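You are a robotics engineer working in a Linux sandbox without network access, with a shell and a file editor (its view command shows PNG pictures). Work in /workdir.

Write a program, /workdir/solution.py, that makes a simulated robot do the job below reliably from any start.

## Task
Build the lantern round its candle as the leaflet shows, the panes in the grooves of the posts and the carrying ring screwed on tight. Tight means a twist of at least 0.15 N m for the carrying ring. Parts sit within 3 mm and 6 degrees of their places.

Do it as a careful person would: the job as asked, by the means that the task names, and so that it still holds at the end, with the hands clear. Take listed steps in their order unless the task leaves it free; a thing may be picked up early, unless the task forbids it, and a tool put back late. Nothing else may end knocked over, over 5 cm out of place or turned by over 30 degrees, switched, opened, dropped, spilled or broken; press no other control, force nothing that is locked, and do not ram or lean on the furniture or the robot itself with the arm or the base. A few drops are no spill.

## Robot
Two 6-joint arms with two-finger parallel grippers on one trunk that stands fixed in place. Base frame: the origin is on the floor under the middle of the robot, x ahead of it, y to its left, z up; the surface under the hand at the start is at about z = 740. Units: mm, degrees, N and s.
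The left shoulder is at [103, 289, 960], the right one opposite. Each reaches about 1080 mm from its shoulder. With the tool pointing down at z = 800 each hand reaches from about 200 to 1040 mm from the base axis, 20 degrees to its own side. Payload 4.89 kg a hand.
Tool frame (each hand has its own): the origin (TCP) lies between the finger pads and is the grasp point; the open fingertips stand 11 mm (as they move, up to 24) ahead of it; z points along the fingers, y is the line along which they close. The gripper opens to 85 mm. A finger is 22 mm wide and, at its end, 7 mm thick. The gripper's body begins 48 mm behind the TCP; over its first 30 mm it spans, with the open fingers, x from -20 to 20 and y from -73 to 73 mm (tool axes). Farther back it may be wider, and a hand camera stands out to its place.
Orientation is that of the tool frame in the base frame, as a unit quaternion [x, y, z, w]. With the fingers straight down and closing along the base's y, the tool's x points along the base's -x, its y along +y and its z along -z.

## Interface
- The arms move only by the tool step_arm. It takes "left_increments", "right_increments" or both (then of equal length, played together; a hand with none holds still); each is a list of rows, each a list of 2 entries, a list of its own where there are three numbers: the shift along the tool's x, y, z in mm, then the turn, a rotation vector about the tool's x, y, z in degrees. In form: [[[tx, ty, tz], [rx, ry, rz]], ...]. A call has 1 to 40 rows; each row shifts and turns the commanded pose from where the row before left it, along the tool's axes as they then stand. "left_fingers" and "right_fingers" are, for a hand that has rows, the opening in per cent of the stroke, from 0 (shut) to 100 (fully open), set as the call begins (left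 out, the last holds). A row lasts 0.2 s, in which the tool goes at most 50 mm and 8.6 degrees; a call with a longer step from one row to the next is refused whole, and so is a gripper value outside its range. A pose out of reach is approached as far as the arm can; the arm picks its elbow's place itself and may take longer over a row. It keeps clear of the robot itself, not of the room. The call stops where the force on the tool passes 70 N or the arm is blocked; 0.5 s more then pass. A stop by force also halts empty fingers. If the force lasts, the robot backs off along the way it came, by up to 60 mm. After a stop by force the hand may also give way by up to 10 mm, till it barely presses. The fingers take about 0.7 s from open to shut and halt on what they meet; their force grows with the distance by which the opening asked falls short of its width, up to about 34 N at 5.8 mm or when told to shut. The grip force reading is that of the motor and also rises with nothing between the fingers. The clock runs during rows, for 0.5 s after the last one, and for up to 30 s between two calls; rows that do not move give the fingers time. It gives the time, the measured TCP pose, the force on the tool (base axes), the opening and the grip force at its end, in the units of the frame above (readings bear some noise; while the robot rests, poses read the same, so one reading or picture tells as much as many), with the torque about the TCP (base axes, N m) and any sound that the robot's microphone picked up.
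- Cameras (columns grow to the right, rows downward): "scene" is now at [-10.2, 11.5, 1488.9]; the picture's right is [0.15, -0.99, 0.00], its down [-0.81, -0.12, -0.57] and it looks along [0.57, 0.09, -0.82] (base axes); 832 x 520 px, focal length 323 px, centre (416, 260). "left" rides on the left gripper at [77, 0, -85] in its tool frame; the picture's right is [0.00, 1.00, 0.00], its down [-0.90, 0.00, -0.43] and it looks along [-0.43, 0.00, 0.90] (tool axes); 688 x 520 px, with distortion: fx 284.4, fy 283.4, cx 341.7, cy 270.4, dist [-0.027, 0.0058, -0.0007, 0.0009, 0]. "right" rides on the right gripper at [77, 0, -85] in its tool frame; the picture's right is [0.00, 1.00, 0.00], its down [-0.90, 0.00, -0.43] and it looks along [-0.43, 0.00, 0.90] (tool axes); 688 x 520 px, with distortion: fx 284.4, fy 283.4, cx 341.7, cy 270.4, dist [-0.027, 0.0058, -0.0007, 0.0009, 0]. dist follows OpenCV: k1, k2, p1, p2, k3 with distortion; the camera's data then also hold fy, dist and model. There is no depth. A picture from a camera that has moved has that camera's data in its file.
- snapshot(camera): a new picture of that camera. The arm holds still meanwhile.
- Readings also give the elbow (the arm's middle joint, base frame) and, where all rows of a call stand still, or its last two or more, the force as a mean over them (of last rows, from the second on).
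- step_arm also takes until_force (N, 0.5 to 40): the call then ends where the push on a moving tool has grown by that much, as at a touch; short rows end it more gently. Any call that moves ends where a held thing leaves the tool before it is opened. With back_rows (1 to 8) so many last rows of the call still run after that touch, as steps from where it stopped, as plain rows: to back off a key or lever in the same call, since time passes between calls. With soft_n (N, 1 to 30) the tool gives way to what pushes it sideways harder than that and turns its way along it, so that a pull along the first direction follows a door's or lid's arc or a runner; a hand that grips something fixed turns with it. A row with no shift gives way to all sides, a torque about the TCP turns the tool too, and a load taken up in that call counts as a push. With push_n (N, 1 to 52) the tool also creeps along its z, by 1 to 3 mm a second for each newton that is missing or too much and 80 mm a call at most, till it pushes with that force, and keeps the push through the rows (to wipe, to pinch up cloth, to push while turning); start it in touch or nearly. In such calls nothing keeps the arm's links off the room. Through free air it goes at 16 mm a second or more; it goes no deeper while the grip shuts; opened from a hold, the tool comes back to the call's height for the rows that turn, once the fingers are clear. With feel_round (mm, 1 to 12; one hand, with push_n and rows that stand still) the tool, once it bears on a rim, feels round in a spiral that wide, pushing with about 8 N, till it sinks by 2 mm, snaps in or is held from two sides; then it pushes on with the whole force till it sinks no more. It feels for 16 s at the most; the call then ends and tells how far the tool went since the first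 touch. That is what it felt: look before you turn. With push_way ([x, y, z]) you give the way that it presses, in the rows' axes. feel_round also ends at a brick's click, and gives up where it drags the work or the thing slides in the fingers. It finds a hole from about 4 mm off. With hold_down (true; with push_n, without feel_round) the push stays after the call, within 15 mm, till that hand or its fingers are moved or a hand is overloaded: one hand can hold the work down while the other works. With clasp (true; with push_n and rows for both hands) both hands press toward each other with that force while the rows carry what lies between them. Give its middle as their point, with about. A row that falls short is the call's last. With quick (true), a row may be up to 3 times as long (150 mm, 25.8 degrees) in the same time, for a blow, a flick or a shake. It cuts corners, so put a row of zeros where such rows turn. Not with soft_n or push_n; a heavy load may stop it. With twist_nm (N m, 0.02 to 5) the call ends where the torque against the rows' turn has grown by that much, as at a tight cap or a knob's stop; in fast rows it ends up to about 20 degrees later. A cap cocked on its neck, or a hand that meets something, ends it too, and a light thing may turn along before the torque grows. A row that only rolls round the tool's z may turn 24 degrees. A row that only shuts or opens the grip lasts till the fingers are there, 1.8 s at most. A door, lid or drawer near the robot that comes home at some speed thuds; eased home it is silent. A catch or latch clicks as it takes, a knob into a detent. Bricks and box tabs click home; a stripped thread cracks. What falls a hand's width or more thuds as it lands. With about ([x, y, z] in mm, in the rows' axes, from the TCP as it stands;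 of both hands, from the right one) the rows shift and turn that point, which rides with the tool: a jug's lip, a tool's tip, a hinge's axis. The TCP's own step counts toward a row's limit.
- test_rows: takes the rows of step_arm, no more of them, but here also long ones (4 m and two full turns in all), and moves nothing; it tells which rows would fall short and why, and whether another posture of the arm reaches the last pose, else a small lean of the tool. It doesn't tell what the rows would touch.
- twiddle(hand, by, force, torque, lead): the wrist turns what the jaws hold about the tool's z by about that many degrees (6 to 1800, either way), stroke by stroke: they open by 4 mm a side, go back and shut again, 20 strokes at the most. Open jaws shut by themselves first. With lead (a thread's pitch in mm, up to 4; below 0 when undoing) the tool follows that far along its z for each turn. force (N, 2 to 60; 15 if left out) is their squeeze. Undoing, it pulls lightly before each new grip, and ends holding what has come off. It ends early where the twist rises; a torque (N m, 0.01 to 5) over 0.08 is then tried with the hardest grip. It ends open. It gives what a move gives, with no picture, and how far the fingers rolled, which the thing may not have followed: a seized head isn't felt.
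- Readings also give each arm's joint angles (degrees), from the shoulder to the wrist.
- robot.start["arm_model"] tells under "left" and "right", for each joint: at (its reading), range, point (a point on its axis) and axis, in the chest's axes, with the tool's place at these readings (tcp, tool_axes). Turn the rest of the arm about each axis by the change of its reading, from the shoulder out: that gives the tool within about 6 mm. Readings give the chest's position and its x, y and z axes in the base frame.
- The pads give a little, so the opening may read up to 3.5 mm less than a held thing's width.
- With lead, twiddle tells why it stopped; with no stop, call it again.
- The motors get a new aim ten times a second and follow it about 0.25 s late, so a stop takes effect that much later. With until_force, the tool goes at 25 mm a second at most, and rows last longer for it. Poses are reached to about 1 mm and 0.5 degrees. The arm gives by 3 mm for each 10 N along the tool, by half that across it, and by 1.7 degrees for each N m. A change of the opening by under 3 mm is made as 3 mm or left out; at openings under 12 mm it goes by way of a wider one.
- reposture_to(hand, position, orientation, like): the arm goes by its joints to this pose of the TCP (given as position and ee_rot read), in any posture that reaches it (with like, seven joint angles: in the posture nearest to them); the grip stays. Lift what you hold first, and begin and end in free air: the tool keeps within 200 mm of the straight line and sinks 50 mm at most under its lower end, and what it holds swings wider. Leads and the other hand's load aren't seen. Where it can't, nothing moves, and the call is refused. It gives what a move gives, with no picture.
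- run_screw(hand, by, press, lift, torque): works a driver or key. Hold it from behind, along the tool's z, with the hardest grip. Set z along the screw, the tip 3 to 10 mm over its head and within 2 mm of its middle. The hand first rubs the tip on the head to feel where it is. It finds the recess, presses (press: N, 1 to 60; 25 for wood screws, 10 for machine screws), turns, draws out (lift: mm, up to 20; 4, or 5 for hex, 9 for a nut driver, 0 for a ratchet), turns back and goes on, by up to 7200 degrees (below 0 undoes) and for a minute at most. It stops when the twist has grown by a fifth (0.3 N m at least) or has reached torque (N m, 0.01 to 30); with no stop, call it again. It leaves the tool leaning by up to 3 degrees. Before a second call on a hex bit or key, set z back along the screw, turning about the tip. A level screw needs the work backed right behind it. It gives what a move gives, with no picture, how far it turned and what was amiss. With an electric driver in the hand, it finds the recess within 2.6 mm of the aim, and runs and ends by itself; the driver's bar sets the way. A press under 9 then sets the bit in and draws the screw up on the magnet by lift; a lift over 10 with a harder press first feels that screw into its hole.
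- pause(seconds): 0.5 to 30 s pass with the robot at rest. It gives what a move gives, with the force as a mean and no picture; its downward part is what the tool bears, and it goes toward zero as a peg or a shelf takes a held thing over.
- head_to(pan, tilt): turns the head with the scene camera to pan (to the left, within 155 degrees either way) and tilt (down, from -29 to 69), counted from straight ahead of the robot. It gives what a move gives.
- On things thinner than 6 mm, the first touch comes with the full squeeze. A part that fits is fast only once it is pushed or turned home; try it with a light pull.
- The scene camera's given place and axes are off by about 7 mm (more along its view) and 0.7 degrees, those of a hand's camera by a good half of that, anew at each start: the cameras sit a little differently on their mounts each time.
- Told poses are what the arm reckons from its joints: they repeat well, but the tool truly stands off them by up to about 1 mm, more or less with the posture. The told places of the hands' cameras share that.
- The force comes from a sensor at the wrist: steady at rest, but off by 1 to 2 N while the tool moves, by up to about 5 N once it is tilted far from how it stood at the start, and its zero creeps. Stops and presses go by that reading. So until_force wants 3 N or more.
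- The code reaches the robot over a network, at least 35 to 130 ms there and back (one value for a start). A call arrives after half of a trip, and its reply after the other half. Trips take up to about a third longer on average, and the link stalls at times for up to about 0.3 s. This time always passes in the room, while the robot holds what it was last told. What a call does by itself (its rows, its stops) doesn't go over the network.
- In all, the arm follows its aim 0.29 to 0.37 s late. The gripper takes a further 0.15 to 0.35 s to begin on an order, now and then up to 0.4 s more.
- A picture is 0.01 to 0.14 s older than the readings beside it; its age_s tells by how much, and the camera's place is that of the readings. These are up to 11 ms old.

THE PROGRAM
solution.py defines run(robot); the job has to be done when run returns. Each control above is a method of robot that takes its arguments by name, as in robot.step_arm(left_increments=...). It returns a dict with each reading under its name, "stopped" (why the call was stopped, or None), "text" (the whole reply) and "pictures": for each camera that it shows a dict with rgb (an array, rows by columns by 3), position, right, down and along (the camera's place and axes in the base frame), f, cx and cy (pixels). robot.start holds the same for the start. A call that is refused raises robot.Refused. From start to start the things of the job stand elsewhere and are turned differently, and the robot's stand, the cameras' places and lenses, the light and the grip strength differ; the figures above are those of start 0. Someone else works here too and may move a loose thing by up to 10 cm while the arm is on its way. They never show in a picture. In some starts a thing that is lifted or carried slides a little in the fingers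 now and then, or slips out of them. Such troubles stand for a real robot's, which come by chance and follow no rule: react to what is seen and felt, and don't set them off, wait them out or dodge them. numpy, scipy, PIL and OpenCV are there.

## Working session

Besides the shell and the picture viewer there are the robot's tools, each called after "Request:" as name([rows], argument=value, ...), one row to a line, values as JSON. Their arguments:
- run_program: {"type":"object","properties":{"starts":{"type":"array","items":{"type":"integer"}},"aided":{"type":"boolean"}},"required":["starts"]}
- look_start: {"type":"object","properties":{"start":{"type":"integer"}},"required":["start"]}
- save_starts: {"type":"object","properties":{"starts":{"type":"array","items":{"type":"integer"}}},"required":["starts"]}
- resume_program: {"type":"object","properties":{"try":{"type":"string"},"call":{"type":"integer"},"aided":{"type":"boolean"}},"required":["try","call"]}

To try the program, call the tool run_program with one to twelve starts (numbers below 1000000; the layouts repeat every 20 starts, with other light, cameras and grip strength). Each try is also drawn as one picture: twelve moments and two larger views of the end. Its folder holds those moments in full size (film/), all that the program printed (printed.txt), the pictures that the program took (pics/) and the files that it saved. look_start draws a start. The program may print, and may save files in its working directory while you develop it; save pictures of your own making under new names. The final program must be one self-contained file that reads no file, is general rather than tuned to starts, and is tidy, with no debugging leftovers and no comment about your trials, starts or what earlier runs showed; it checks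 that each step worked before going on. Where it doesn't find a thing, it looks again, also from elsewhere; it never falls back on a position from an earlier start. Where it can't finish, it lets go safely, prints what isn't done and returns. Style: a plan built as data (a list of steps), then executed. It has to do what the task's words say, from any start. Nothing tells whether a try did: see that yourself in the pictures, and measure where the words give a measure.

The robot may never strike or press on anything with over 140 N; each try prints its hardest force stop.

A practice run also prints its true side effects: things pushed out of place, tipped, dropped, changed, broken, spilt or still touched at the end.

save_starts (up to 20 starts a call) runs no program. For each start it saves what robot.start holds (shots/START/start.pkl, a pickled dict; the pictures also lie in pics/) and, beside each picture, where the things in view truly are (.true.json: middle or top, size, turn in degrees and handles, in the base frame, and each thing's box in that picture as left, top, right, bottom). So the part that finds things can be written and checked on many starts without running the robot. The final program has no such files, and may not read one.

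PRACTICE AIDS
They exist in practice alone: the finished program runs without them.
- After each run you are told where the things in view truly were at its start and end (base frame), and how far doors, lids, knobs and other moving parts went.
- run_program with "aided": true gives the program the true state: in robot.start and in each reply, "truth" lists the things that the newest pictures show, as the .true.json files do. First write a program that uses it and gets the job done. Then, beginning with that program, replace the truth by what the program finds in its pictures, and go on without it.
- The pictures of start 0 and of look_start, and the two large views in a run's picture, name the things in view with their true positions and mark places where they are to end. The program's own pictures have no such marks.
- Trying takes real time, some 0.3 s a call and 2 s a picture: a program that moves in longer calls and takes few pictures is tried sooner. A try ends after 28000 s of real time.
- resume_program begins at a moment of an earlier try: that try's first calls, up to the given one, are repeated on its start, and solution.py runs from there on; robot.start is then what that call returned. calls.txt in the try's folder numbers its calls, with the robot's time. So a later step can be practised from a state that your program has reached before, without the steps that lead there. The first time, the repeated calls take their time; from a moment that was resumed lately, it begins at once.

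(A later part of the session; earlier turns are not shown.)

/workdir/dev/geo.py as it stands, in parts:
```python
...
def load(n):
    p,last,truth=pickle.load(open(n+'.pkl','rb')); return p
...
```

Request:
resume_program(try="014_start1", call=184, aided=true)

```text
start 1: the program ran to its end; ended at 453 s after 48 calls; force stops 0; side effects: none; picture: runs/015_start1/film.png
truly, at the start (base frame, mm): battery candle middle [424.0, 113.0, 784.0], turned 165.0 degrees; corner post middle [417.0, 347.0, 838.0], turned -110.0 degrees; corner post middle [401.0, 302.0, 838.0], turned -110.0 degrees; corner post middle [384.0, 257.0, 838.0], turned -110.0 degrees; corner post middle [368.0, 211.0, 838.0], turned -110.0 degrees; framed pane middle [559.0, 340.0, 818.0], turned -8.0 degrees; framed pane middle [553.0, 302.0, 818.0], turned -8.0 degrees; framed pane middle [546.0, 253.0, 818.0], turned -8.0 degrees; framed pane middle [541.0, 215.0, 818.0], turned -8.0 degrees; lantern roof middle [523.0, -196.0, 778.0], turned 163.0 degrees; vent hood middle [374.0, -108.0, 745.0], turned -171.0 degrees; carrying ring middle [378.0, -261.0, 748.0], turned 125.0 degrees; lantern base middle [540.0, 50.0, 757.0], turned -90.0 degrees; pane holder middle [550.0, 278.0, 752.0], turned -98.0 degrees; leaflet middle [810.0, -168.0, 873.0], turned -98.0 degrees; post holder middle [393.0, 279.0, 754.0], turned -110.0 degrees
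truly, at the end (base frame, mm): battery candle middle [540.0, 51.0, 811.0], turned 165.0 degrees; corner post middle [490.0, 100.0, 836.0], turned 0.0 degrees; corner post middle [590.0, 100.0, 836.0], turned -2.0 degrees; corner post middle [490.0, 0.0, 836.0], turned -1.0 degrees; corner post middle [590.0, -1.0, 836.0], turned -1.0 degrees; framed pane middle [590.0, 50.0, 836.0], turned -91.0 degrees; framed pane middle [540.0, 100.0, 836.0], turned -1.0 degrees; framed pane middle [490.0, 51.0, 836.0], turned -91.0 degrees; framed pane middle [539.0, 0.0, 836.0], turned -1.0 degrees; lantern roof middle [540.0, 50.0, 945.0], turned 179.0 degrees; vent hood middle [541.0, 50.0, 970.0], turned 143.0 degrees; carrying ring middle [540.0, 50.0, 1001.0], turned -57.0 degrees; pane holder middle [550.0, 278.0, 752.0], turned -98.0 degrees; lantern base middle [540.0, 50.0, 757.0], turned -90.0 degrees; post holder middle [393.0, 279.0, 754.0], turned -110.0 degrees; leaflet middle [810.0, -168.0, 873.0], turned -98.0 degrees
0.01] F=[0.5, -1.0, -0.3] M=[0.12, 0.09, 0.02] o=6.9 g=21.3 
179.89999999999998
grip       t=421.2 p=[ 539.5   50.4 1019. ] e=[ 0.  -0.8  3.5] r=[-0.13 -0.22  0.34] F=[0.7, -0.9, 0.0] M=[0.08, 0.06, 0.02] o=6.9 g=20.4 
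turn       t=426.0 p=[ 539.4   50.5 1018.5] e=[-0.1 -0.7  3.5] r=[0.13 0.22 0.35] F=[1.2, -0.5, -0.2] M=[-0.01, 0.15, 0.04] o=6.9 g=21.0 
179.9
grip       t=433.4 p=[ 539.3   50.5 1019.2] e=[-0.2 -0.7  4.2] r=[ 0.06 -0.1   0.44] F=[0.6, -1.0, -0.5] M=[0.19, 0.12, 0.02] o=6.9 g=20.8 
turn       t=436.6 p=[ 539.3   50.5 1019. ] e=[0. 0. 0.] r=[0. 0. 0.] F=[1.4, -0.8, -0.9] M=[0.07, 0.05, -0.06] o=6.9 g=20.7 {'stopped': 'stopped in row 14 (right hand): the torque grew by the amount asked'}
101.8
   T carrying ring [539.0, 51.0, 1001.0] -36.0 0 [976.0, 1026.0]
   T lantern roof [539.0, 51.0, 945.0] -178.0 0 [906.0, 984.0]
   T vent hood [540.0, 51.0, 970.0] 146.0 0 [965.0, 976.0]
more       t=438.5 p=[ 539.4   50.4 1019. ] e=[ 0.1 -0.1  0. ] r=[ 0.11 -0.04 -0.57] F=[0.3, -0.6, 0.0] M=[0.02, 0.03, 0.09] o=6.9 g=20.5 
104.1
more       t=440.1 p=[ 539.4   50.4 1019. ] e=[ 0.1 -0.1  0. ] r=[ 0.1  -0.04 -0.42] F=[0.7, -0.9, -0.4] M=[0.06, 0.05, 0.09] o=6.9 g=20.8 
107.2
more       t=441.8 p=[ 539.4   50.4 1019. ] e=[ 0.1 -0.1  0. ] r=[ 0.1  -0.04 -0.59] F=[0.2, -0.4, -0.1] M=[0.04, 0.02, 0.14] o=6.9 g=20.8 
110.0
more       t=443.4 p=[ 539.5   50.3 1019. ] e=[ 0.2 -0.2  0. ] r=[ 0.09 -0.04 -0.46] F=[0.9, -0.9, 0.2] M=[0.13, 0.09, 0.1] o=6.9 g=19.8 
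113.3
more       t=445.0 p=[ 539.5   50.4 1019. ] e=[ 0.2 -0.1  0. ] r=[-0.01  0.01 -0.59] F=[0.2, -0.4, -0.3] M=[0.03, -0.06, 0.17] o=6.9 g=20.9 
116.1
more       t=446.6 p=[ 539.6   50.3 1019. ] e=[ 0.3 -0.2  0. ] r=[-0.12  0.06 -0.87] F=[-0.1, -0.2, -0.7] M=[0.03, -0.08, 0.19] o=6.9 g=21.0 
118.8
more       t=448.3 p=[ 539.6   50.3 1019. ] e=[ 0.3 -0.2  0. ] r=[-0.02  0.01 -0.8 ] F=[0.3, -0.5, -0.4] M=[0.04, 0.02, 0.21] o=6.9 g=21.2 
121.9
more       t=450.1 p=[ 539.7   50.3 1019. ] e=[ 0.4 -0.2  0. ] r=[-0.18 -0.03 -0.77] F=[0.6, -1.0, 0.2] M=[0.15, 0.06, 0.25] o=6.9 g=20.6 
124.9
   T carrying ring [539.0, 51.0, 1001.0] -58.0 0 [976.0, 1026.0]
   T lantern roof [539.0, 51.0, 945.0] 178.0 0 [906.0, 984.0]
   T lantern base [540.0, 50.0, 757.0] -90.0 0 [740.0, 773.0]
   T corner post [490.0, 101.0, 837.0] 0.0 1 [754.0, 919.0]
   T corner post [590.0, 100.0, 836.0] -2.0 0 [754.0, 918.0]
   T corner post [489.0, 1.0, 837.0] -1.0 1 [754.0, 919.0]
   T corner post [589.0, -1.0, 837.0] -1.0 1 [754.0, 919.0]
```

```bash
cd /workdir; ls; ls dev runs; cat dev/lib1.py; cat dev/geo.py
```

```text
dev
pics
runs
shots
solution.py
start0
tmp
dev:
e1.py
e10.py
e11.py
e12.py
e2.py
e3.py
e4.py
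e5.py
e6.py
e7.py
e8.py
e9.py
geo.py
lib0.py
lib1.py
mont.py

runs:
002_start0
003_start0
004_start0
005_start0
006_start0
007_start0
008_start1
009_start1
010_start1
011_start1
012_start1
013_start1
014_start1
015_start1
import numpy as np, cv2, time, pickle
from scipy.spatial.transform import Rotation as Rot
np.set_printoptions(suppress=True,precision=2,linewidth=200)
UP=np.array([0,0,1.])
def rz(a): return Rot.from_euler('z', a, degrees=True).as_matrix()
def down(yaw=0.0): return rz(yaw) @ np.diag([-1.,1.,-1.])
def rv(v): return Rot.from_rotvec(np.asarray(v,float), degrees=True).as_matrix()
def lg(R): return Rot.from_matrix(R).as_rotvec(degrees=True)
Z=[[0,0,0],[0,0,0]]
class Bot:
    def __init__(s, robot):
        s.r=robot; s.last=robot.start; s.truth=robot.start.get('truth')
        if 'left_position' not in s.last: s.call('pause',seconds=0.5)
        s.L=Arm(s,'left'); s.R=Arm(s,'right')
    def call(s,name,**k):
        o=getattr(s.r,name)(**k)
        if 'left_position' in o: s.last=o
        if o.get('truth'): s.truth=o['truth']
        return o
    def snap(s,c,name=None):
        o=s.call('snapshot',camera=c); p=o['pictures'][c]
        if name:
            cv2.imwrite(name+'.png',p['rgb'][...,::-1]); pickle.dump((p,{k:v for k,v in s.last.items() if k!='pictures'},o.get('truth')),open(name+'.pkl','wb'))
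        return p
    def T(s,name): return [t for t in s.truth if t['name']==name]
    def show(s,name):
        for t in s.T(name): print('   T',t['name'],t['centre'],t['yaw'],t['tilt'],t['foot_top_z'])
STD=('position','ee_rot','wrist_force','moment','opening','grip_force','joint angles','elbow')
class Arm:
    def __init__(s,b,h): s.b=b; s.h=h; s.sync()
    def get(s,k): return s.b.last[s.h+'_'+k]
    def pose(s): return np.array(s.get('position'),float), Rot.from_quat(s.get('ee_rot')).as_matrix()
    def sync(s): s.p,s.R=s.pose()
    def rep(s,tag):
        o=s.b.last; p,R=s.pose()
        extra={k:v for k,v in o.items() if not any(k.endswith(x) for x in STD) and k not in('text','pictures','truth','arm_model','time_s','chest position','chest axes','head pan, tilt') and 'joints allow' not in k and 'stopped in' not in k and 'mean force' not in k and v is not None}
        if 'stopped' in extra: extra['stopped']=extra['stopped'].replace('the force on the tool changed by as much as was asked','FORCE').split('; the commanded')[0]
        print(f"{tag:10s} t={o['time_s']} p={p} e={p-s.p} r={lg(s.R.T@R)} F={s.get('wrist_force')} M={s.get('moment')} o={s.get('opening')} g={s.get('grip_force')}",extra or '')
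    def rows(s,p1,R1,step=40,turn=7.5):
        w=lg(s.R.T@R1)
        n=int(max(1,np.ceil(np.linalg.norm(p1-s.p)/step),np.ceil(np.linalg.norm(w)/turn)))
        out=[];R=s.R
        for i in range(n):
            out.append([(R.T@(p1-s.p)/n).tolist(),(w/n).tolist()]); R=R@rv(w/n)
        s.p,s.R=p1,R1
        return out
    def play(s,rows,fingers=None,**k):
        while rows:
            a={s.h+'_increments':rows[:40]}; rows=rows[40:]
            if fingers is not None: a[s.h+'_fingers']=fingers
            o=s.b.call('step_arm',**a,**k)
            if o['stopped']: break
        return o
    def go(s,p=None,R=None,fingers=None,step=40,turn=7.5,still=0,**k):
        p=s.p if p is None else np.array(p,float)
        o=s.play(s.rows(p,s.R if R is None else R,step,turn)+[Z]*still,fingers,**k)
        if o['stopped']: s.sync()
        return o
    def by(s,d,**k): return s.go(s.p+np.array(d,float),**k)
    def grip(s,mm): return s.play([Z],fingers=mm/85*100)
    def look(s,target,dist,yaw=0,pitch=0,**k):
        R=down(yaw)@rv([0,25.5-pitch,0])
        a=R@np.array([-0.43,0,0.903]); c=np.array(target)-dist*a
        return s.go(c-R@np.array([77,0,-85.]),R,**k)
    def snap(s,name=None): return s.b.snap(s.h,name)

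def probe(A,xy,z_free,z_end,z_ok,offs,force=3.5):
    for o in offs:
        A.go([*A.p[:2],z_free]); A.go([*(np.array(xy)+o),z_free])
        A.go([*A.p[:2],z_end],until_force=force,step=1.5); A.rep(f'probe{o}')
        if A.pose()[0][2]<z_ok: return True
OFFS=[(0,0),(1.5,0),(-1.5,0),(0,1.5),(0,-1.5),(1.5,1.5),(-1.5,1.5),(1.5,-1.5),(-1.5,-1.5)]
import numpy as np, cv2, pickle
from scipy.spatial.transform import Rotation as Rot
from scipy.optimize import least_squares
from scipy.ndimage import map_coordinates
def load(n):
    p,last,truth=pickle.load(open(n+'.pkl','rb')); return p
def campose(p,d):
    R=np.array([p['right'],p['down'],p['along']]).T
    U,_,V=np.linalg.svd(R); R=U@V
    return p['position']+R@d[:3], R@Rot.from_rotvec(d[3:6],degrees=True).as_matrix()
def proj(p,d,X):
    c,R=campose(p,d); Y=(X-c)@R
    x=Y[...,0]/Y[...,2]; y=Y[...,1]/Y[...,2]
    k1,k2,p1,p2,k3=p.get('dist',np.zeros(5)); r=x*x+y*y; g=1+r*(k1+r*(k2+r*k3))
    return np.stack([p['f']*(x*g+2*p1*x*y+p2*(r+2*x*x))+p['cx'],p.get('fy',p['f'])*(y*g+p1*(r+2*y*y)+2*p2*x*y)+p['cy']],-1)
def ray(p,d,uv):
    c,R=campose(p,d)
    K=np.array([[p['f'],0,p['cx']],[0,p.get('fy',p['f']),p['cy']],[0,0,1]])
    q=cv2.undistortPoints(np.array(uv,float).reshape(-1,1,2),K,p.get('dist',np.zeros(5))).reshape(-1,2)
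    return c,np.c_[q,np.ones(len(q))]@R.T
def onplane(p,d,uv,z):
    c,r=ray(p,d,uv); return c+r*((z-c[2])/r[:,2])[:,None]
def seg(a,b,n=12,m=0.08):
    a=np.array(a,float);b=np.array(b,float); t=np.linspace(m,1-m,n)[:,None]
    return a+t*(b-a),np.tile((b-a)/np.linalg.norm(b-a),(n,1))
def square(c,h,z,n=12,m=0.08):
    P=[np.array([c[0]+h*a,c[1]+h*b,z]) for a,b in [(1,1),(-1,1),(-1,-1),(1,-1)]]
    return [seg(P[i],P[(i+1)%4],n,m) for i in range(4)]
def circle(c,r,z,n=40):
    a=np.arange(n)*2*np.pi/n
    return [(np.c_[c[0]+r*np.cos(a),c[1]+r*np.sin(a),np.full(n,z)],np.c_[-np.sin(a),np.cos(a),0*a])]
def cat(L): return np.vstack([l[0] for l in L]),np.vstack([l[1] for l in L])
def edges(p,d,X,T,w):
    u=proj(p,d,X); t=proj(p,d,X+0.1*T)-u; t/=np.linalg.norm(t,axis=1)[:,None]; n=np.c_[-t[:,1],t[:,0]]
    s=np.arange(-w-1,w+1.01,0.25)
    if 'lin' not in p: p['lin']=cv2.GaussianBlur(p['rgb'].astype(np.float32),(0,0),0.6)
    g=0
    for k in (-1,0,1):
        q=u[:,None]+s[None,:,None]*n[:,None]+k*t[:,None]
        g=g+np.stack([map_coordinates(p['lin'][...,c],[q[...,1],q[...,0]],order=1,mode='nearest') for c in range(3)],-1)/3
    D=np.linalg.norm(g[:,8:]-g[:,:-8],axis=-1); s=s[4:-4]
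    i=np.clip(D.argmax(1),1,len(s)-2); k=np.arange(len(u))
    a,b,c=D[k,i-1],D[k,i],D[k,i+1]
    off=s[i]+0.25*np.clip(0.5*(a-c)/(a-2*b+c-1e-9),-1,1)
    H,W=p['rgb'].shape[:2]
    ok=(b>12)&(u[:,0]>8)&(u[:,0]<W-8)&(u[:,1]>8)&(u[:,1]<H-8)&(np.abs(off)<w-.3)
    return u+off[:,None]*n,n,ok
def draw(p,d,X,s=2,g=0.7,im=None,col=(0,0,255)):
    if im is None:
        im=cv2.resize((255*(p['rgb'][...,::-1]/255.)**g).astype(np.uint8),None,fx=s,fy=s,interpolation=cv2.INTER_CUBIC)
    for u in (proj(p,d,X)+.5)*s-.5:
        if abs(u).max()<1e4: cv2.circle(im,(int(round(u[0])),int(round(u[1]))),1,col,-1)
    return im
```

```bash
cd /workdir; cat dev/e12.py; cat shots/0/pics/*scene*.true.json | head -c 5000; cat shots/0/pics/000_scene.json; python3 -c "
import pickle
d=pickle.load(open('shots/0/start.pkl','rb'))
for k,v in d.items():
    print(k, type(v), (v if k not in ('pictures','text') else ''))
print(d['text'])
"
```

```text
def run(robot):
    b=Bot(robot); L,R=b.L,b.R
    for i in range(9):
        R.grip(48); R.go(R=R.R@rv([0,0,-90]),turn=22); R.go(R=R.R@rv([0,0,-90]),turn=22); R.grip(0); R.rep('grip')
        a0=R.get('joint angles')[6]
        o=R.go(R.p+[0,0,-.5],R.R@rv([0,0,179.9]),turn=9,twist_nm=0.08); R.rep('turn'); print(R.get('joint angles')[6]-a0)
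        if o['stopped']: break
    L.snap(); b.show('carrying ring'); b.show('lantern roof'); b.show('vent hood')
    for i in range(8):
        o=R.go(R.p,R.R@rv([0,0,3]),turn=1.5,still=2); R.rep('more'); print(R.get('joint angles')[6]-a0)
        if abs(R.get('moment')[2])>0.3: break
    L.snap('a'); b.show('carrying ring'); b.show('lantern roof'); b.show('lantern base'); b.show('corner post')
    R.grip(48); R.by([0,0,80]); L.snap('b')
{"time_s": 0.0, "things": [{"name": "battery candle", "centre": [310.0, 84.0, 784.0], "size": [50.0, 50.0, 89.0], "yaw": -82.0, "tilt": 0, "foot_top_z": [740.0, 829.0], "box": [396, 304, 418, 336]}, {"name": "corner post", "centre": [399.0, 474.0, 838.0], "size": [16.0, 16.0, 164.0], "yaw": -68.0, "tilt": 0, "foot_top_z": [756.0, 920.0], "box": [238, 232, 268, 273]}, {"name": "corner post", "centre": [417.0, 430.0, 838.0], "size": [16.0, 16.0, 164.0], "yaw": -68.0, "tilt": 0, "foot_top_z": [756.0, 920.0], "box": [260, 229, 287, 270]}, {"name": "corner post", "centre": [435.0, 385.0, 838.0], "size": [16.0, 16.0, 164.0], "yaw": -68.0, "tilt": 0, "foot_top_z": [756.0, 920.0], "box": [282, 225, 306, 266]}, {"name": "corner post", "centre": [453.0, 341.0, 838.0], "size": [16.0, 16.0, 164.0], "yaw": -68.0, "tilt": 0, "foot_top_z": [756.0, 920.0], "box": [303, 221, 324, 263]}, {"name": "framed pane", "centre": [604.0, 425.0, 818.0], "size": [90.0, 4.0, 139.0], "yaw": 16.0, "tilt": 3, "foot_top_z": [748.0, 887.0], "box": [296, 173, 310, 223]}, {"name": "framed pane", "centre": [614.0, 388.0, 818.0], "size": [90.0, 4.0, 139.0], "yaw": 16.0, "tilt": 3, "foot_top_z": [748.0, 887.0], "box": [309, 172, 325, 227]}, {"name": "framed pane", "centre": [628.0, 340.0, 818.0], "size": [90.0, 4.0, 139.0], "yaw": 16.0, "tilt": 3, "foot_top_z": [748.0, 887.0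], "box": [331, 171, 339, 225]}, {"name": "framed pane", "centre": [638.0, 304.0, 818.0], "size": [90.0, 4.0, 139.0], "yaw": 16.0, "tilt": 3, "foot_top_z": [748.0, 887.0], "box": [343, 170, 354, 224]}, {"name": "lantern roof", "centre": [396.0, -238.0, 778.0], "size": [132.0, 132.0, 77.0], "yaw": 132.0, "tilt": 0, "foot_top_z": [740.0, 817.0], "box": [502, 277, 580, 347]}, {"name": "vent hood", "centre": [541.0, -181.0, 745.0], "size": [52.0, 52.0, 11.0], "yaw": -30.0, "tilt": 0, "foot_top_z": [740.0, 751.0], "box": [505, 253, 525, 270]}, {"name": "carrying ring", "centre": [522.0, -19.0, 748.0], "size": [40.0, 23.0, 50.0], "yaw": 136.0, "tilt": 102, "foot_top_z": [731.0, 764.0], "box": [448, 253, 466, 267]}, {"name": "pane holder", "centre": [621.0, 364.0, 752.0], "size": [180.0, 120.0, 24.0], "yaw": -74.0, "tilt": 0, "foot_top_z": [740.0, 764.0], "box": [299, 197, 363, 237]}, {"name": "post holder", "centre": [426.0, 408.0, 754.0], "size": [190.0, 60.0, 28.0], "yaw": -68.0, "tilt": 0, "foot_top_z": [740.0, 768.0], "box": [256, 250, 333, 287]}, {"name": "leaflet", "centre": [760.0, -153.0, 873.0], "size": [420.0, 193.0, 265.0], "yaw": -96.0, "tilt": 0, "foot_top_z": [740.0, 1005.0], "box": [432, 106, 613, 240]}, {"name": "lantern base", "centre": [490.0, 100.0, 757.0], "size": [132.0, 132.0, 34.0], "yaw": -90.0, "tilt": 0, "foot_top_z": [740.0, 773.0], "box": [383, 238, 439, 288]}]}{"position": [-10.2, 11.5, 1488.9], "right": [0.1495, -0.9888, 0.0], "down": [-0.8103, -0.1225, -0.5731], "along": [0.5667, 0.0857, -0.8195], "f": 323.1, "cx": 416.0, "cy": 260.0, "age_s": 0.096}stopped <class 'NoneType'> None
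text <class 'str'> 
time_s <class 'float'> 0.0
left_position <class 'list'> [546.9, 436.3, 1058.5]
left_ee_rot <class 'list'> [0.001, 1.0, 0.0, 0.0]
left_wrist_force <class 'list'> [0.0, 0.0, 0.0]
left_moment <class 'list'> [0.0, 0.0, 0.0]
left_opening <class 'float'> 85.0
left_grip_force <class 'float'> 0.1
left_joint angles <class 'list'> [-17.9, -2.0, 0.0, 104.4, 102.4, 90.0, -18.0]
left_elbow <class 'list'> [48.9, 409.0, 1385.2]
right_position <class 'list'> [555.3, -75.2, 1102.7]
right_ee_rot <class 'list'> [0.001, 1.0, 0.001, 0.001]
right_wrist_force <class 'list'> [0.0, 0.0, 0.0]
right_moment <class 'list'> [0.0, 0.0, 0.0]
right_opening <class 'float'> 85.0
right_grip_force <class 'float'> 0.1
right_joint angles <class 'list'> [22.0, 13.2, 0.0, 81.0, 94.4, 89.9, 22.1]
right_elbow <class 'list'> [147.0, -377.1, 1374.1]
chest position <class 'list'> [0.0, 0.1, 960.0]
chest axes <class 'list'> [[1.0, -0.0004, 0.0], [0.0004, 1.0, 0.0], [0.0, 0.0, 1.0]]
head pan, tilt <class 'list'> [8.6, 55.0]
pictures <class 'dict'> 
arm_model <class 'dict'> {'left': {'at': [-17.92, -1.96, 0.0, 104.38, 102.39, 90.0, -18.01], 'range': [[-170.0, 170.0], [-95.0, 112.0], [0.0, 0.0], [2.0, 164.0], [-66.0, 273.0], [-170.0, 170.0], [-175.0, 175.0]], 'point': [[60.0, 420.0, 0.0], [102.5, 288.7, 0.0], [102.5, 288.7, 0.0], [48.4, 408.9, 424.8], [412.6, 526.7, 340.4], [451.7, 405.9, 340.4], [546.8, 436.6, 240.4]], 'axis': [[0.0, 0.0, -1.0], [-0.3078, 0.9515, 0.0], [0.0, 0.0, 0.0], [-0.3078, 0.9515, 0.0], [0.3078, -0.9515, 0.0], [0.9515, 0.3078, -0.0005], [0.0005, 0.0001, 1.0]], 'slides': [False, False, False, False, False, False, False], 'tcp': [546.7, 436.6, 98.4], 'tool_axes': [[-1.0, 0.0015, 0.0005], [0.0015, 1.0, -0.0001], [-0.0005, -0.0001, -1.0]]}, 'right': {'at': [22.0, 13.22, 0.0, 81.04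, 94.35, 89.94, 22.06], 'range': [[-170.0, 170.0], [-95.0, 112.0], [0.0, 0.0], [2.0, 164.0], [-66.0, 273.0], [-170.0, 170.0], [-175.0, 175.0]], 'point': [[60.0, -420.0, 0.0], [8.3, -292.1, 0.0], [8.3, -292.1, 0.0], [147.5, -377.1, 413.7], [510.0, -230.6, 384.6], [462.4, -112.9, 384.6], [555.2, -75.3, 284.8]], 'axis': [[0.0, 0.0, 1.0], [-0.3747, 0.9272, 0.0], [0.0, 0.0, 0.0], [-0.3747, 0.9272, 0.0], [0.3747, -0.9272, 0.0], [-0.9272, -0.3747, -0.0016], [0.0011, 0.0016, -1.0]], 'slides': [False, False, False, False, False, False, False], 'tcp': [555.4, -75.0, 142.7], 'tool_axes': [[-1.0, 0.001, -0.0011], [0.001, 1.0, 0.0016], [0.0011, 0.0016, -1.0]]}}
time_s: 0.0
left_position: [546.9, 436.3, 1058.5]
left_ee_rot: [0.001, 1.0, 0.0, 0.0]
left_wrist_force: [0.0, 0.0, 0.0]
left_moment: [0.0, 0.0, 0.0]
left_opening: 85.0
left_grip_force: 0.1
left_joint angles: [-17.9, -2.0, 0.0, 104.4, 102.4, 90.0, -18.0]
left_elbow: [48.9, 409.0, 1385.2]
right_position: [555.3, -75.2, 1102.7]
right_ee_rot: [0.001, 1.0, 0.001, 0.001]
right_wrist_force: [0.0, 0.0, 0.0]
right_moment: [0.0, 0.0, 0.0]
right_opening: 85.0
right_grip_force: 0.1
right_joint angles: [22.0, 13.2, 0.0, 81.0, 94.4, 89.9, 22.1]
right_elbow: [147.0, -377.1, 1374.1]
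chest position: [0.0, 0.1, 960.0]
chest axes: [[1.0, -0.0004, 0.0], [0.0004, 1.0, 0.0], [0.0, 0.0, 1.0]]
head pan, tilt: [8.6, 55.0]
```

```bash
cd /workdir; for i in 5 6 7 8 9 10 11; do echo "=== e$i"; cat dev/e$i.py; done; cat dev/mont.py; ls runs/003_start0 runs/008_start1 runs/010_start1
```

```text
=== e5
def run(robot):
    b=Bot(robot); L,R=b.L,b.R
    c=np.array(b.T('battery candle')[0]['centre'][:2]); B=np.array(b.T('lantern base')[0]['centre'][:2])
    R.go([*c,950],down(20)); R.go([*c,800]); R.grip(0); R.rep('grip'); 
    R.by([0,0,70],still=3); R.rep('lift'); R.snap(); b.show('battery candle')
    for k in range(3):
        R.go([*B,870]); R.rep('over'); R.snap(); b.show('battery candle')
        R.go([*c,870]); R.rep('back'); R.snap(); b.show('battery candle')
        if R.get('opening')<40: return
=== e6
def run(robot):
    b=Bot(robot); L,R=b.L,b.R
    R.go([310,84,950],down(20)); R.go([310,84,800]); R.grip(0)
    R.by([0,0,50]); R.go([490,100,850]); R.rep('over')
    R.by([0,0,-30],until_force=5,step=3); R.rep('down'); R.grip(70); R.snap('c2'); b.show('battery candle')
    R.by([0,0,100]); R.go([450,-250,1000],down(0)); R.look([490,100,850],330,yaw=90,pitch=65)
    c=np.array([426.1,407.6]); u=np.array([np.cos(np.radians(-68)),np.sin(np.radians(-68))])
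    for i,(k,s) in enumerate([(72,(50,-50)),(24,(-50,-50)),(-24,(50,50)),(-72,(-50,50))]):
        P=c+k*u
        L.go([*P,980],down(-68),fingers=40); L.go([*P,885]); L.grip(0)
        L.by([0,0,20],step=5)
        L.go([*P,1070]); L.go([490+s[0],100+s[1],1070],down(0)); L.go([490+s[0],100+s[1],900]); L.rep('over')
        o=L.go([490+s[0],100+s[1],880],until_force=8,step=2); L.rep('down')
        L.grip(34); L.go([*L.p[:2],1000])
    R.snap('p3r'); b.show('corner post')
    L.look([490,100,900],170,yaw=-90,pitch=0); L.snap('p4'); L.by([0,0,60])
    L.go([600,400,1000],down(16)); b.snap('scene')
    panes=sorted([t['centre'] for t in b.T('framed pane')],key=lambda c:c[1])
    H=np.array([621,364.]); n=np.array([-np.sin(np.radians(16)),np.cos(np.radians(16))])
    for i,(c,(s,yaw)) in enumerate(zip(panes,[((0,-50),0),((50,0),-90),((-50,0),-90),((0,50),0)])):
        k=(-63,-21,21,63)[i]; off=(np.array(c[:2])-H)@n-k; lean=2.8*(1,1,-1,-1)[i]*1
        print('pane',c,off,(np.array(c[:2])-H)@n)
    
=== e7
def run(robot):
    b=Bot(robot); L,R=b.L,b.R
    T0=robot.start['truth']
    def T(n): return [t for t in T0 if t['name']==n]
    c=T('battery candle')[0]['centre'][:2]; B=np.array(T('lantern base')[0]['centre'][:2])
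    R.go([*c,1000],down(20)); R.go([*c,800]); R.grip(0)
    R.by([0,0,45]); R.go([*B,845]); R.rep('over')
    R.by([0,0,-25],until_force=5,step=3); R.rep('down'); R.grip(70)
    R.by([0,0,150]); R.go([450,-250,1000],down(0)); R.look([*B,870],330,yaw=90,pitch=65)
    ps=np.array(sorted([t['centre'][:2] for t in T('corner post')],key=lambda c:c[1])); c=ps.mean(0); u=ps[0]-ps[3]; u/=np.linalg.norm(u); a=np.degrees(np.arctan2(u[1],u[0]))
    for i,(k,s) in enumerate([(72,(50,-50)),(24,(-50,-50)),(-24,(50,50)),(-72,(-50,50))]):
        P=c+k*u
        L.go([*P,980],down(a),fingers=40); L.go([*P,885]); L.grip(0)
        L.by([0,0,20],step=5); L.rep('lift')
        L.go([*P,1070]); L.go([*(B+s),1070],down(0)); L.go([*(B+s),900]); L.rep('over')
        o=L.go([*(B+s),880],until_force=8,step=2); L.rep('down')
        L.grip(34); L.go([*L.p[:2],1000])
    R.snap('p3r'); b.show('corner post')
    L.look([*B,900],170,yaw=-90,pitch=0); L.snap('p4'); L.by([0,0,60])
    ph=T('pane holder')[0]; H=np.array(ph['centre'][:2]); a=ph['yaw']+90; n=rz(a)[:2,1]
    for i,(k,lean,s,yaw) in enumerate([(-66,1,(0,-50),0),(66,-1,(50,0),-90),(-22,-1,(-50,0),-90),(22,1,(0,50),0)]):
        foot=np.array([*(H+k*n),748]); M=rz(a)@rv([-2.9*lean,0,0]); G=M@down(0); g=foot+M@[0,0,135.]
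        L.go(g+[0,0,100],G,fingers=20); L.go(g+M@[0,0,30],G); L.snap(f'n{i}a'); L.go(g,step=10); L.rep('pre'); L.grip(0); L.rep('grip'); 
        L.go(g+M@[0,0,25],step=5); L.rep('lift'); L.go(L.p+[0,0,160],down(a)); L.go([*(B+s),1065],down(yaw)); L.rep('over'); L.snap(f'n{i}b'); R.snap(f'n{i}r'); b.show('framed pane')
        L.go([*(B+s),1030],until_force=5,step=3); L.rep('enter'); R.snap(f'n{i}s')
        if L.pose()[0][2]>1033: return
        L.go([*(B+s),895],until_force=8,step=5); L.rep('down'); L.grip(17); L.go([*L.p[:2],1000])
    R.snap('n4r'); b.show('framed pane'); b.show('corner post')
    L.look([*B,900],170,yaw=-90,pitch=0); L.snap('n5'); L.by([0,0,60]); L.go([500,400,1050],down(0))
=== e8
def run(robot):
    b=Bot(robot); L,R=b.L,b.R
    B=np.array([540,50.])
    if not probe(L,B+[50,50],898,880,886,OFFS[1:]): return
    L.grip(34); L.go([*L.p[:2],1000])
    P=np.array([417,347.]); s=(-50,50); a=-110
    L.go([*P,980],down(a),fingers=40); L.go([*P,885]); L.grip(0)
    L.go([*P,1070]); L.go([*(B+s),1070],down(0)); L.go([*(B+s),900]); L.rep('over')
    if not probe(L,B+s,898,880,886,OFFS): return
    L.grip(34); L.go([*L.p[:2],1000])
    H=np.array([550,278.]); a=-8; n=rz(a)[:2,1]
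    for i,(k,lean,s,yaw) in enumerate([(-66,1,(0,-50),0),(66,-1,(50,0),-90),(-22,-1,(-50,0),-90),(22,1,(0,50),0)]):
        foot=np.array([*(H+k*n),748]); M=rz(a)@rv([-2.9*lean,0,0]); G=M@down(0); g=foot+M@[0,0,135.]
        L.go(g+[0,0,100],G,fingers=20); L.go(g,step=20); L.grip(0)
        L.go(g+M@[0,0,25],step=5); L.go(L.p+[0,0,160],down(a)); L.go([*(B+s),1065],down(yaw))
        L.go([*(B+s),1030],until_force=5,step=3); L.rep('enter')
        if L.pose()[0][2]>1033: return
        L.go([*(B+s),895],until_force=8,step=5); L.rep('down'); L.grip(17); L.go([*L.p[:2],1000])
    R.snap('n4r'); b.show('framed pane'); b.show('corner post')
    L.go([500,400,1050],down(0))
    R.go([450,-250,1000],down(0))
    c=np.array([523,-196.])
    R.go([*c,900],down(-17),fingers=60); R.go([*c,806.5],step=20); R.rep('pre'); R.grip(0); R.rep('grip'); R.snap('r0')
    R.by([0,0,20],still=3); R.rep('lift'); R.snap('r1'); b.show('lantern roof')
    R.go([*c,1000]); R.go([*c,1100],down(0)); 
    R.go([500,-60,1150],down(90)@rv([0,-50,0])); L.go([480,330,1000],down(-90)@rv([0,-60,0]),still=3); L.snap('under'); b.show('lantern roof')
    R.go([*B,1050],down(0)); R.go([*B,992],still=2); R.rep('over'); L.look([*B,920],250,yaw=-90,pitch=80,still=2); L.snap('r2'); R.snap('r3'); b.show('lantern roof')
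=== e9
def run(robot):
    b=Bot(robot); L,R=b.L,b.R
    B=np.array([540,50.])
    R.go([*B,992],down(0))
    R.go([*B,968],until_force=8,step=1.5); R.rep('down'); L.snap('a'); b.show('lantern roof')
    R.grip(55); R.by([0,0,60]); L.snap('b'); b.show('lantern roof');b.show('corner post')
    c=np.array([374,-108.])
    R.go([*c,1030]); R.go([*c,790],down(45),fingers=85); R.go([*c,762.5],step=10); R.grip(0); R.rep('grip'); R.snap('h0')
    R.go([*c,1015]); R.go([*B,1015],down(0)); R.go([*B,1008],still=2); L.snap('h1'); R.snap('h2'); b.show('vent hood')
    R.go([*B,984],until_force=5,step=1.5); R.rep('down'); L.snap('h3'); b.show('vent hood')
    R.grip(70); R.by([0,0,50]); L.snap('h4'); b.show('vent hood'); b.show('lantern roof')
    c=np.array([378,-261,748.]); R.go([*c[:2],1040]); b.show('carrying ring')
    for i,(y,p) in enumerate([(35,0),(35,40),(-55,40),(-10,55)]):
        R.look(c,150,yaw=y,pitch=p,still=3,fingers=100); R.snap(f'ring{i}')
    R.go([*c[:2],850],down(35))
=== e10
def run(robot):
    b=Bot(robot); L,R=b.L,b.R
    B=np.array([540,50.])
    a=rz(35)@[np.cos(np.radians(12)),0,-np.sin(np.radians(12))]
    eye=np.array([378,-261,748.])+3.5*a; eye[2]=746.8
    th=-35
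    G=down(215)@rv([0,th,0])
    off=np.array([6.3,0,22.7-4.3])
    g=eye-G@off
    R.go(R.p,down(-50)); R.go(g+[0,0,60],G,fingers=60); R.go(g+[0,0,8]); R.go(g-[0,0,6],until_force=4,step=1); R.rep('touch'); print(g)
    R.go(g+[0,0,-.5]); R.grip(0); R.rep('grip'); R.snap('a')
    R.by([0,0,70]); R.rep('lift'); R.snap('b'); b.show('carrying ring')
    G2=down(0)@rv([0,th+102,0]); e2=np.array([350,-200,740+28.5]); g2=e2-G2@off
    R.go(g2+[0,0,70],down(-60)@rv([0,20,0]))
    R.go(g2+[0,0,50],G2,still=2); R.snap('c'); R.rep('over'); b.show('carrying ring')
    R.go(g2+[0,0,6]); R.go(g2-[0,0,6],until_force=4,step=1); R.rep('stand'); print(g2)
    R.grip(55); R.go(R.p-G2[:,2]*40); R.snap('d'); b.show('carrying ring')
    R.go(R.p+[0,0,60],down(0))
    for i,(y,p) in enumerate([(90,30),(45,40),(0,30)]):
        R.look(e2,160,yaw=y,pitch=p,still=3,fingers=100); R.snap(f'ring{i}')
    R.go([*e2[:2],850],down(90)); b.show('carrying ring')
=== e11
def run(robot):
    b=Bot(robot); L,R=b.L,b.R
    B=np.array([540.2,50.])
    c=np.array([350.6,-200.])
    R.go([*c,800],down(89),fingers=30); R.go([*c,779],step=10); R.grip(0); R.rep('grip'); R.snap('a')
    R.go([*c,1040]); R.go([*B,1040],down(150)); R.go([*B,1027],still=2); R.snap('b'); L.snap('bl'); b.show('carrying ring')
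    R.go([*B,1015],until_force=3,step=1); R.rep('touch'); L.snap('c'); b.show('carrying ring')
    for i in range(3):
        o=R.play([[[0,0,0.03],[0,0,12]]]*22,twist_nm=0.1,push_n=3); R.sync(); R.rep('turn'); L.snap(); b.show('carrying ring'); b.show('lantern roof')
        break
    o=R.play([[[0,0,-0.5],[0,0,0]]]*4); R.rep('pull'); R.sync(); L.snap('d'); b.show('carrying ring'); b.show('lantern roof')
import sys,cv2,numpy as np
def mont(files,out,cols=2,scale=1,gamma=1.0,crop=None):
    ims=[]
    for f in files:
        im=cv2.imread(f)
        if crop: im=im[crop[1]:crop[3],crop[0]:crop[2]]
        im=(255*(im/255.)**gamma).astype(np.uint8)
        im=cv2.resize(im,None,fx=scale,fy=scale,interpolation=cv2.INTER_CUBIC if scale>=1 else cv2.INTER_AREA)
        cv2.putText(im,f.split('/')[-1][:-4],(4,16),0,0.55,(0,255,255),1); ims.append(im)
    H=max(i.shape[0] for i in ims);W=max(i.shape[1] for i in ims)
    ims=[cv2.copyMakeBorder(i,0,H-i.shape[0],0,W-i.shape[1],0) for i in ims]
    while len(ims)%cols: ims.append(np.zeros_like(ims[0]))
    cv2.imwrite(out,np.vstack([np.hstack(ims[i:i+cols]) for i in range(0,len(ims),cols)]))
if __name__=='__main__':
    import argparse
    a=argparse.ArgumentParser(); a.add_argument('f',nargs='+'); a.add_argument('-o',default='tmp/a.png'); a.add_argument('-c',type=int,default=2); a.add_argument('-s',type=float,default=1); a.add_argument('-g',type=float,default=1); a.add_argument('-x',type=int,nargs=4)
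    a=a.parse_args(); mont(a.f,a.o,a.c,a.s,a.g,a.x)
runs/003_start0:
base0.pkl
base0.png
base1.pkl
base1.png
base2.pkl
base2.png
calls.txt
candle.pkl
candle.png
film
film.png
hood0.pkl
hood0.png
hood1.pkl
hood1.png
pane0.pkl
pane0.png
pane1.pkl
pane1.png
pane2.pkl
pane2.png
pics
post0.pkl
post0.png
post1.pkl
post1.png
post2.pkl
post2.png
post3.pkl
post3.png
printed.txt
ring0.pkl
ring0.png
ring1.pkl
ring1.png
ring2.pkl
ring2.png
roof0.pkl
roof0.png
roof1.pkl
roof1.png
solution.py

runs/008_start1:
calls.txt
film
film.png
n0a.pkl
n0a.png
n0b.pkl
n0b.png
n0r.pkl
n0r.png
n0s.pkl
n0s.png
n1a.pkl
n1a.png
n1b.pkl
n1b.png
n1r.pkl
n1r.png
n1s.pkl
n1s.png
n2a.pkl
n2a.png
n2b.pkl
n2b.png
n2r.pkl
n2r.png
n2s.pkl
n2s.png
n3a.pkl
n3a.png
n3b.pkl
n3b.png
n3r.pkl
n3r.png
n3s.pkl
n3s.png
n4r.pkl
n4r.png
n5.pkl
n5.png
p3r.pkl
p3r.png
p4.pkl
p4.png
pics
printed.txt
solution.py

runs/010_start1:
calls.txt
film
film.png
n4r.pkl
n4r.png
pics
printed.txt
r0.pkl
r0.png
r1.pkl
r1.png
r2.pkl
r2.png
r3.pkl
r3.png
solution.py
under.pkl
under.png
```

View /workdir/start0/pics/000_scene.png

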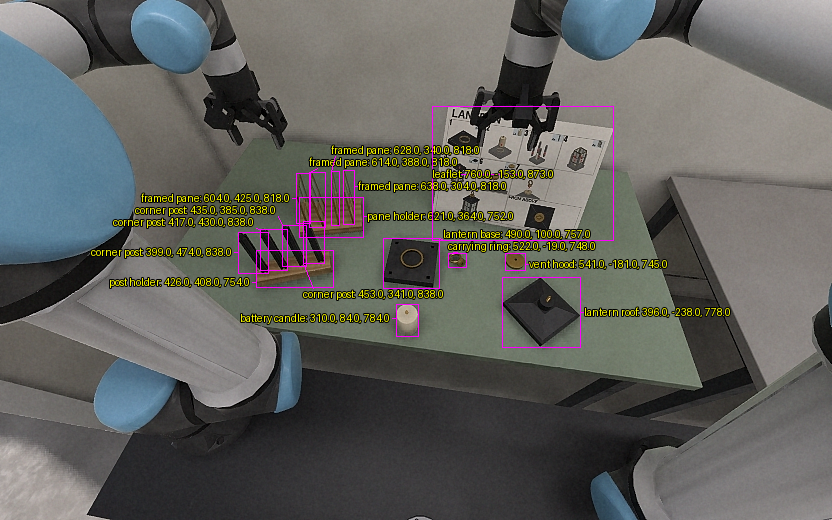

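```bash
cd /workdir; python3 dev/mont.py runs/003_start0/{post0,post2,pane0,pane1,base0,ring0,hood0,roof0,candle}.png -c 3 -s 0.9 -g 0.7 -o tmp/a.png; python3 dev/mont.py shots/{1,2,3,4,5,6}/pics/000_scene.png -c 2 -s 1 -g 0.8 -o tmp/b.png
```

```text
(no output)
```

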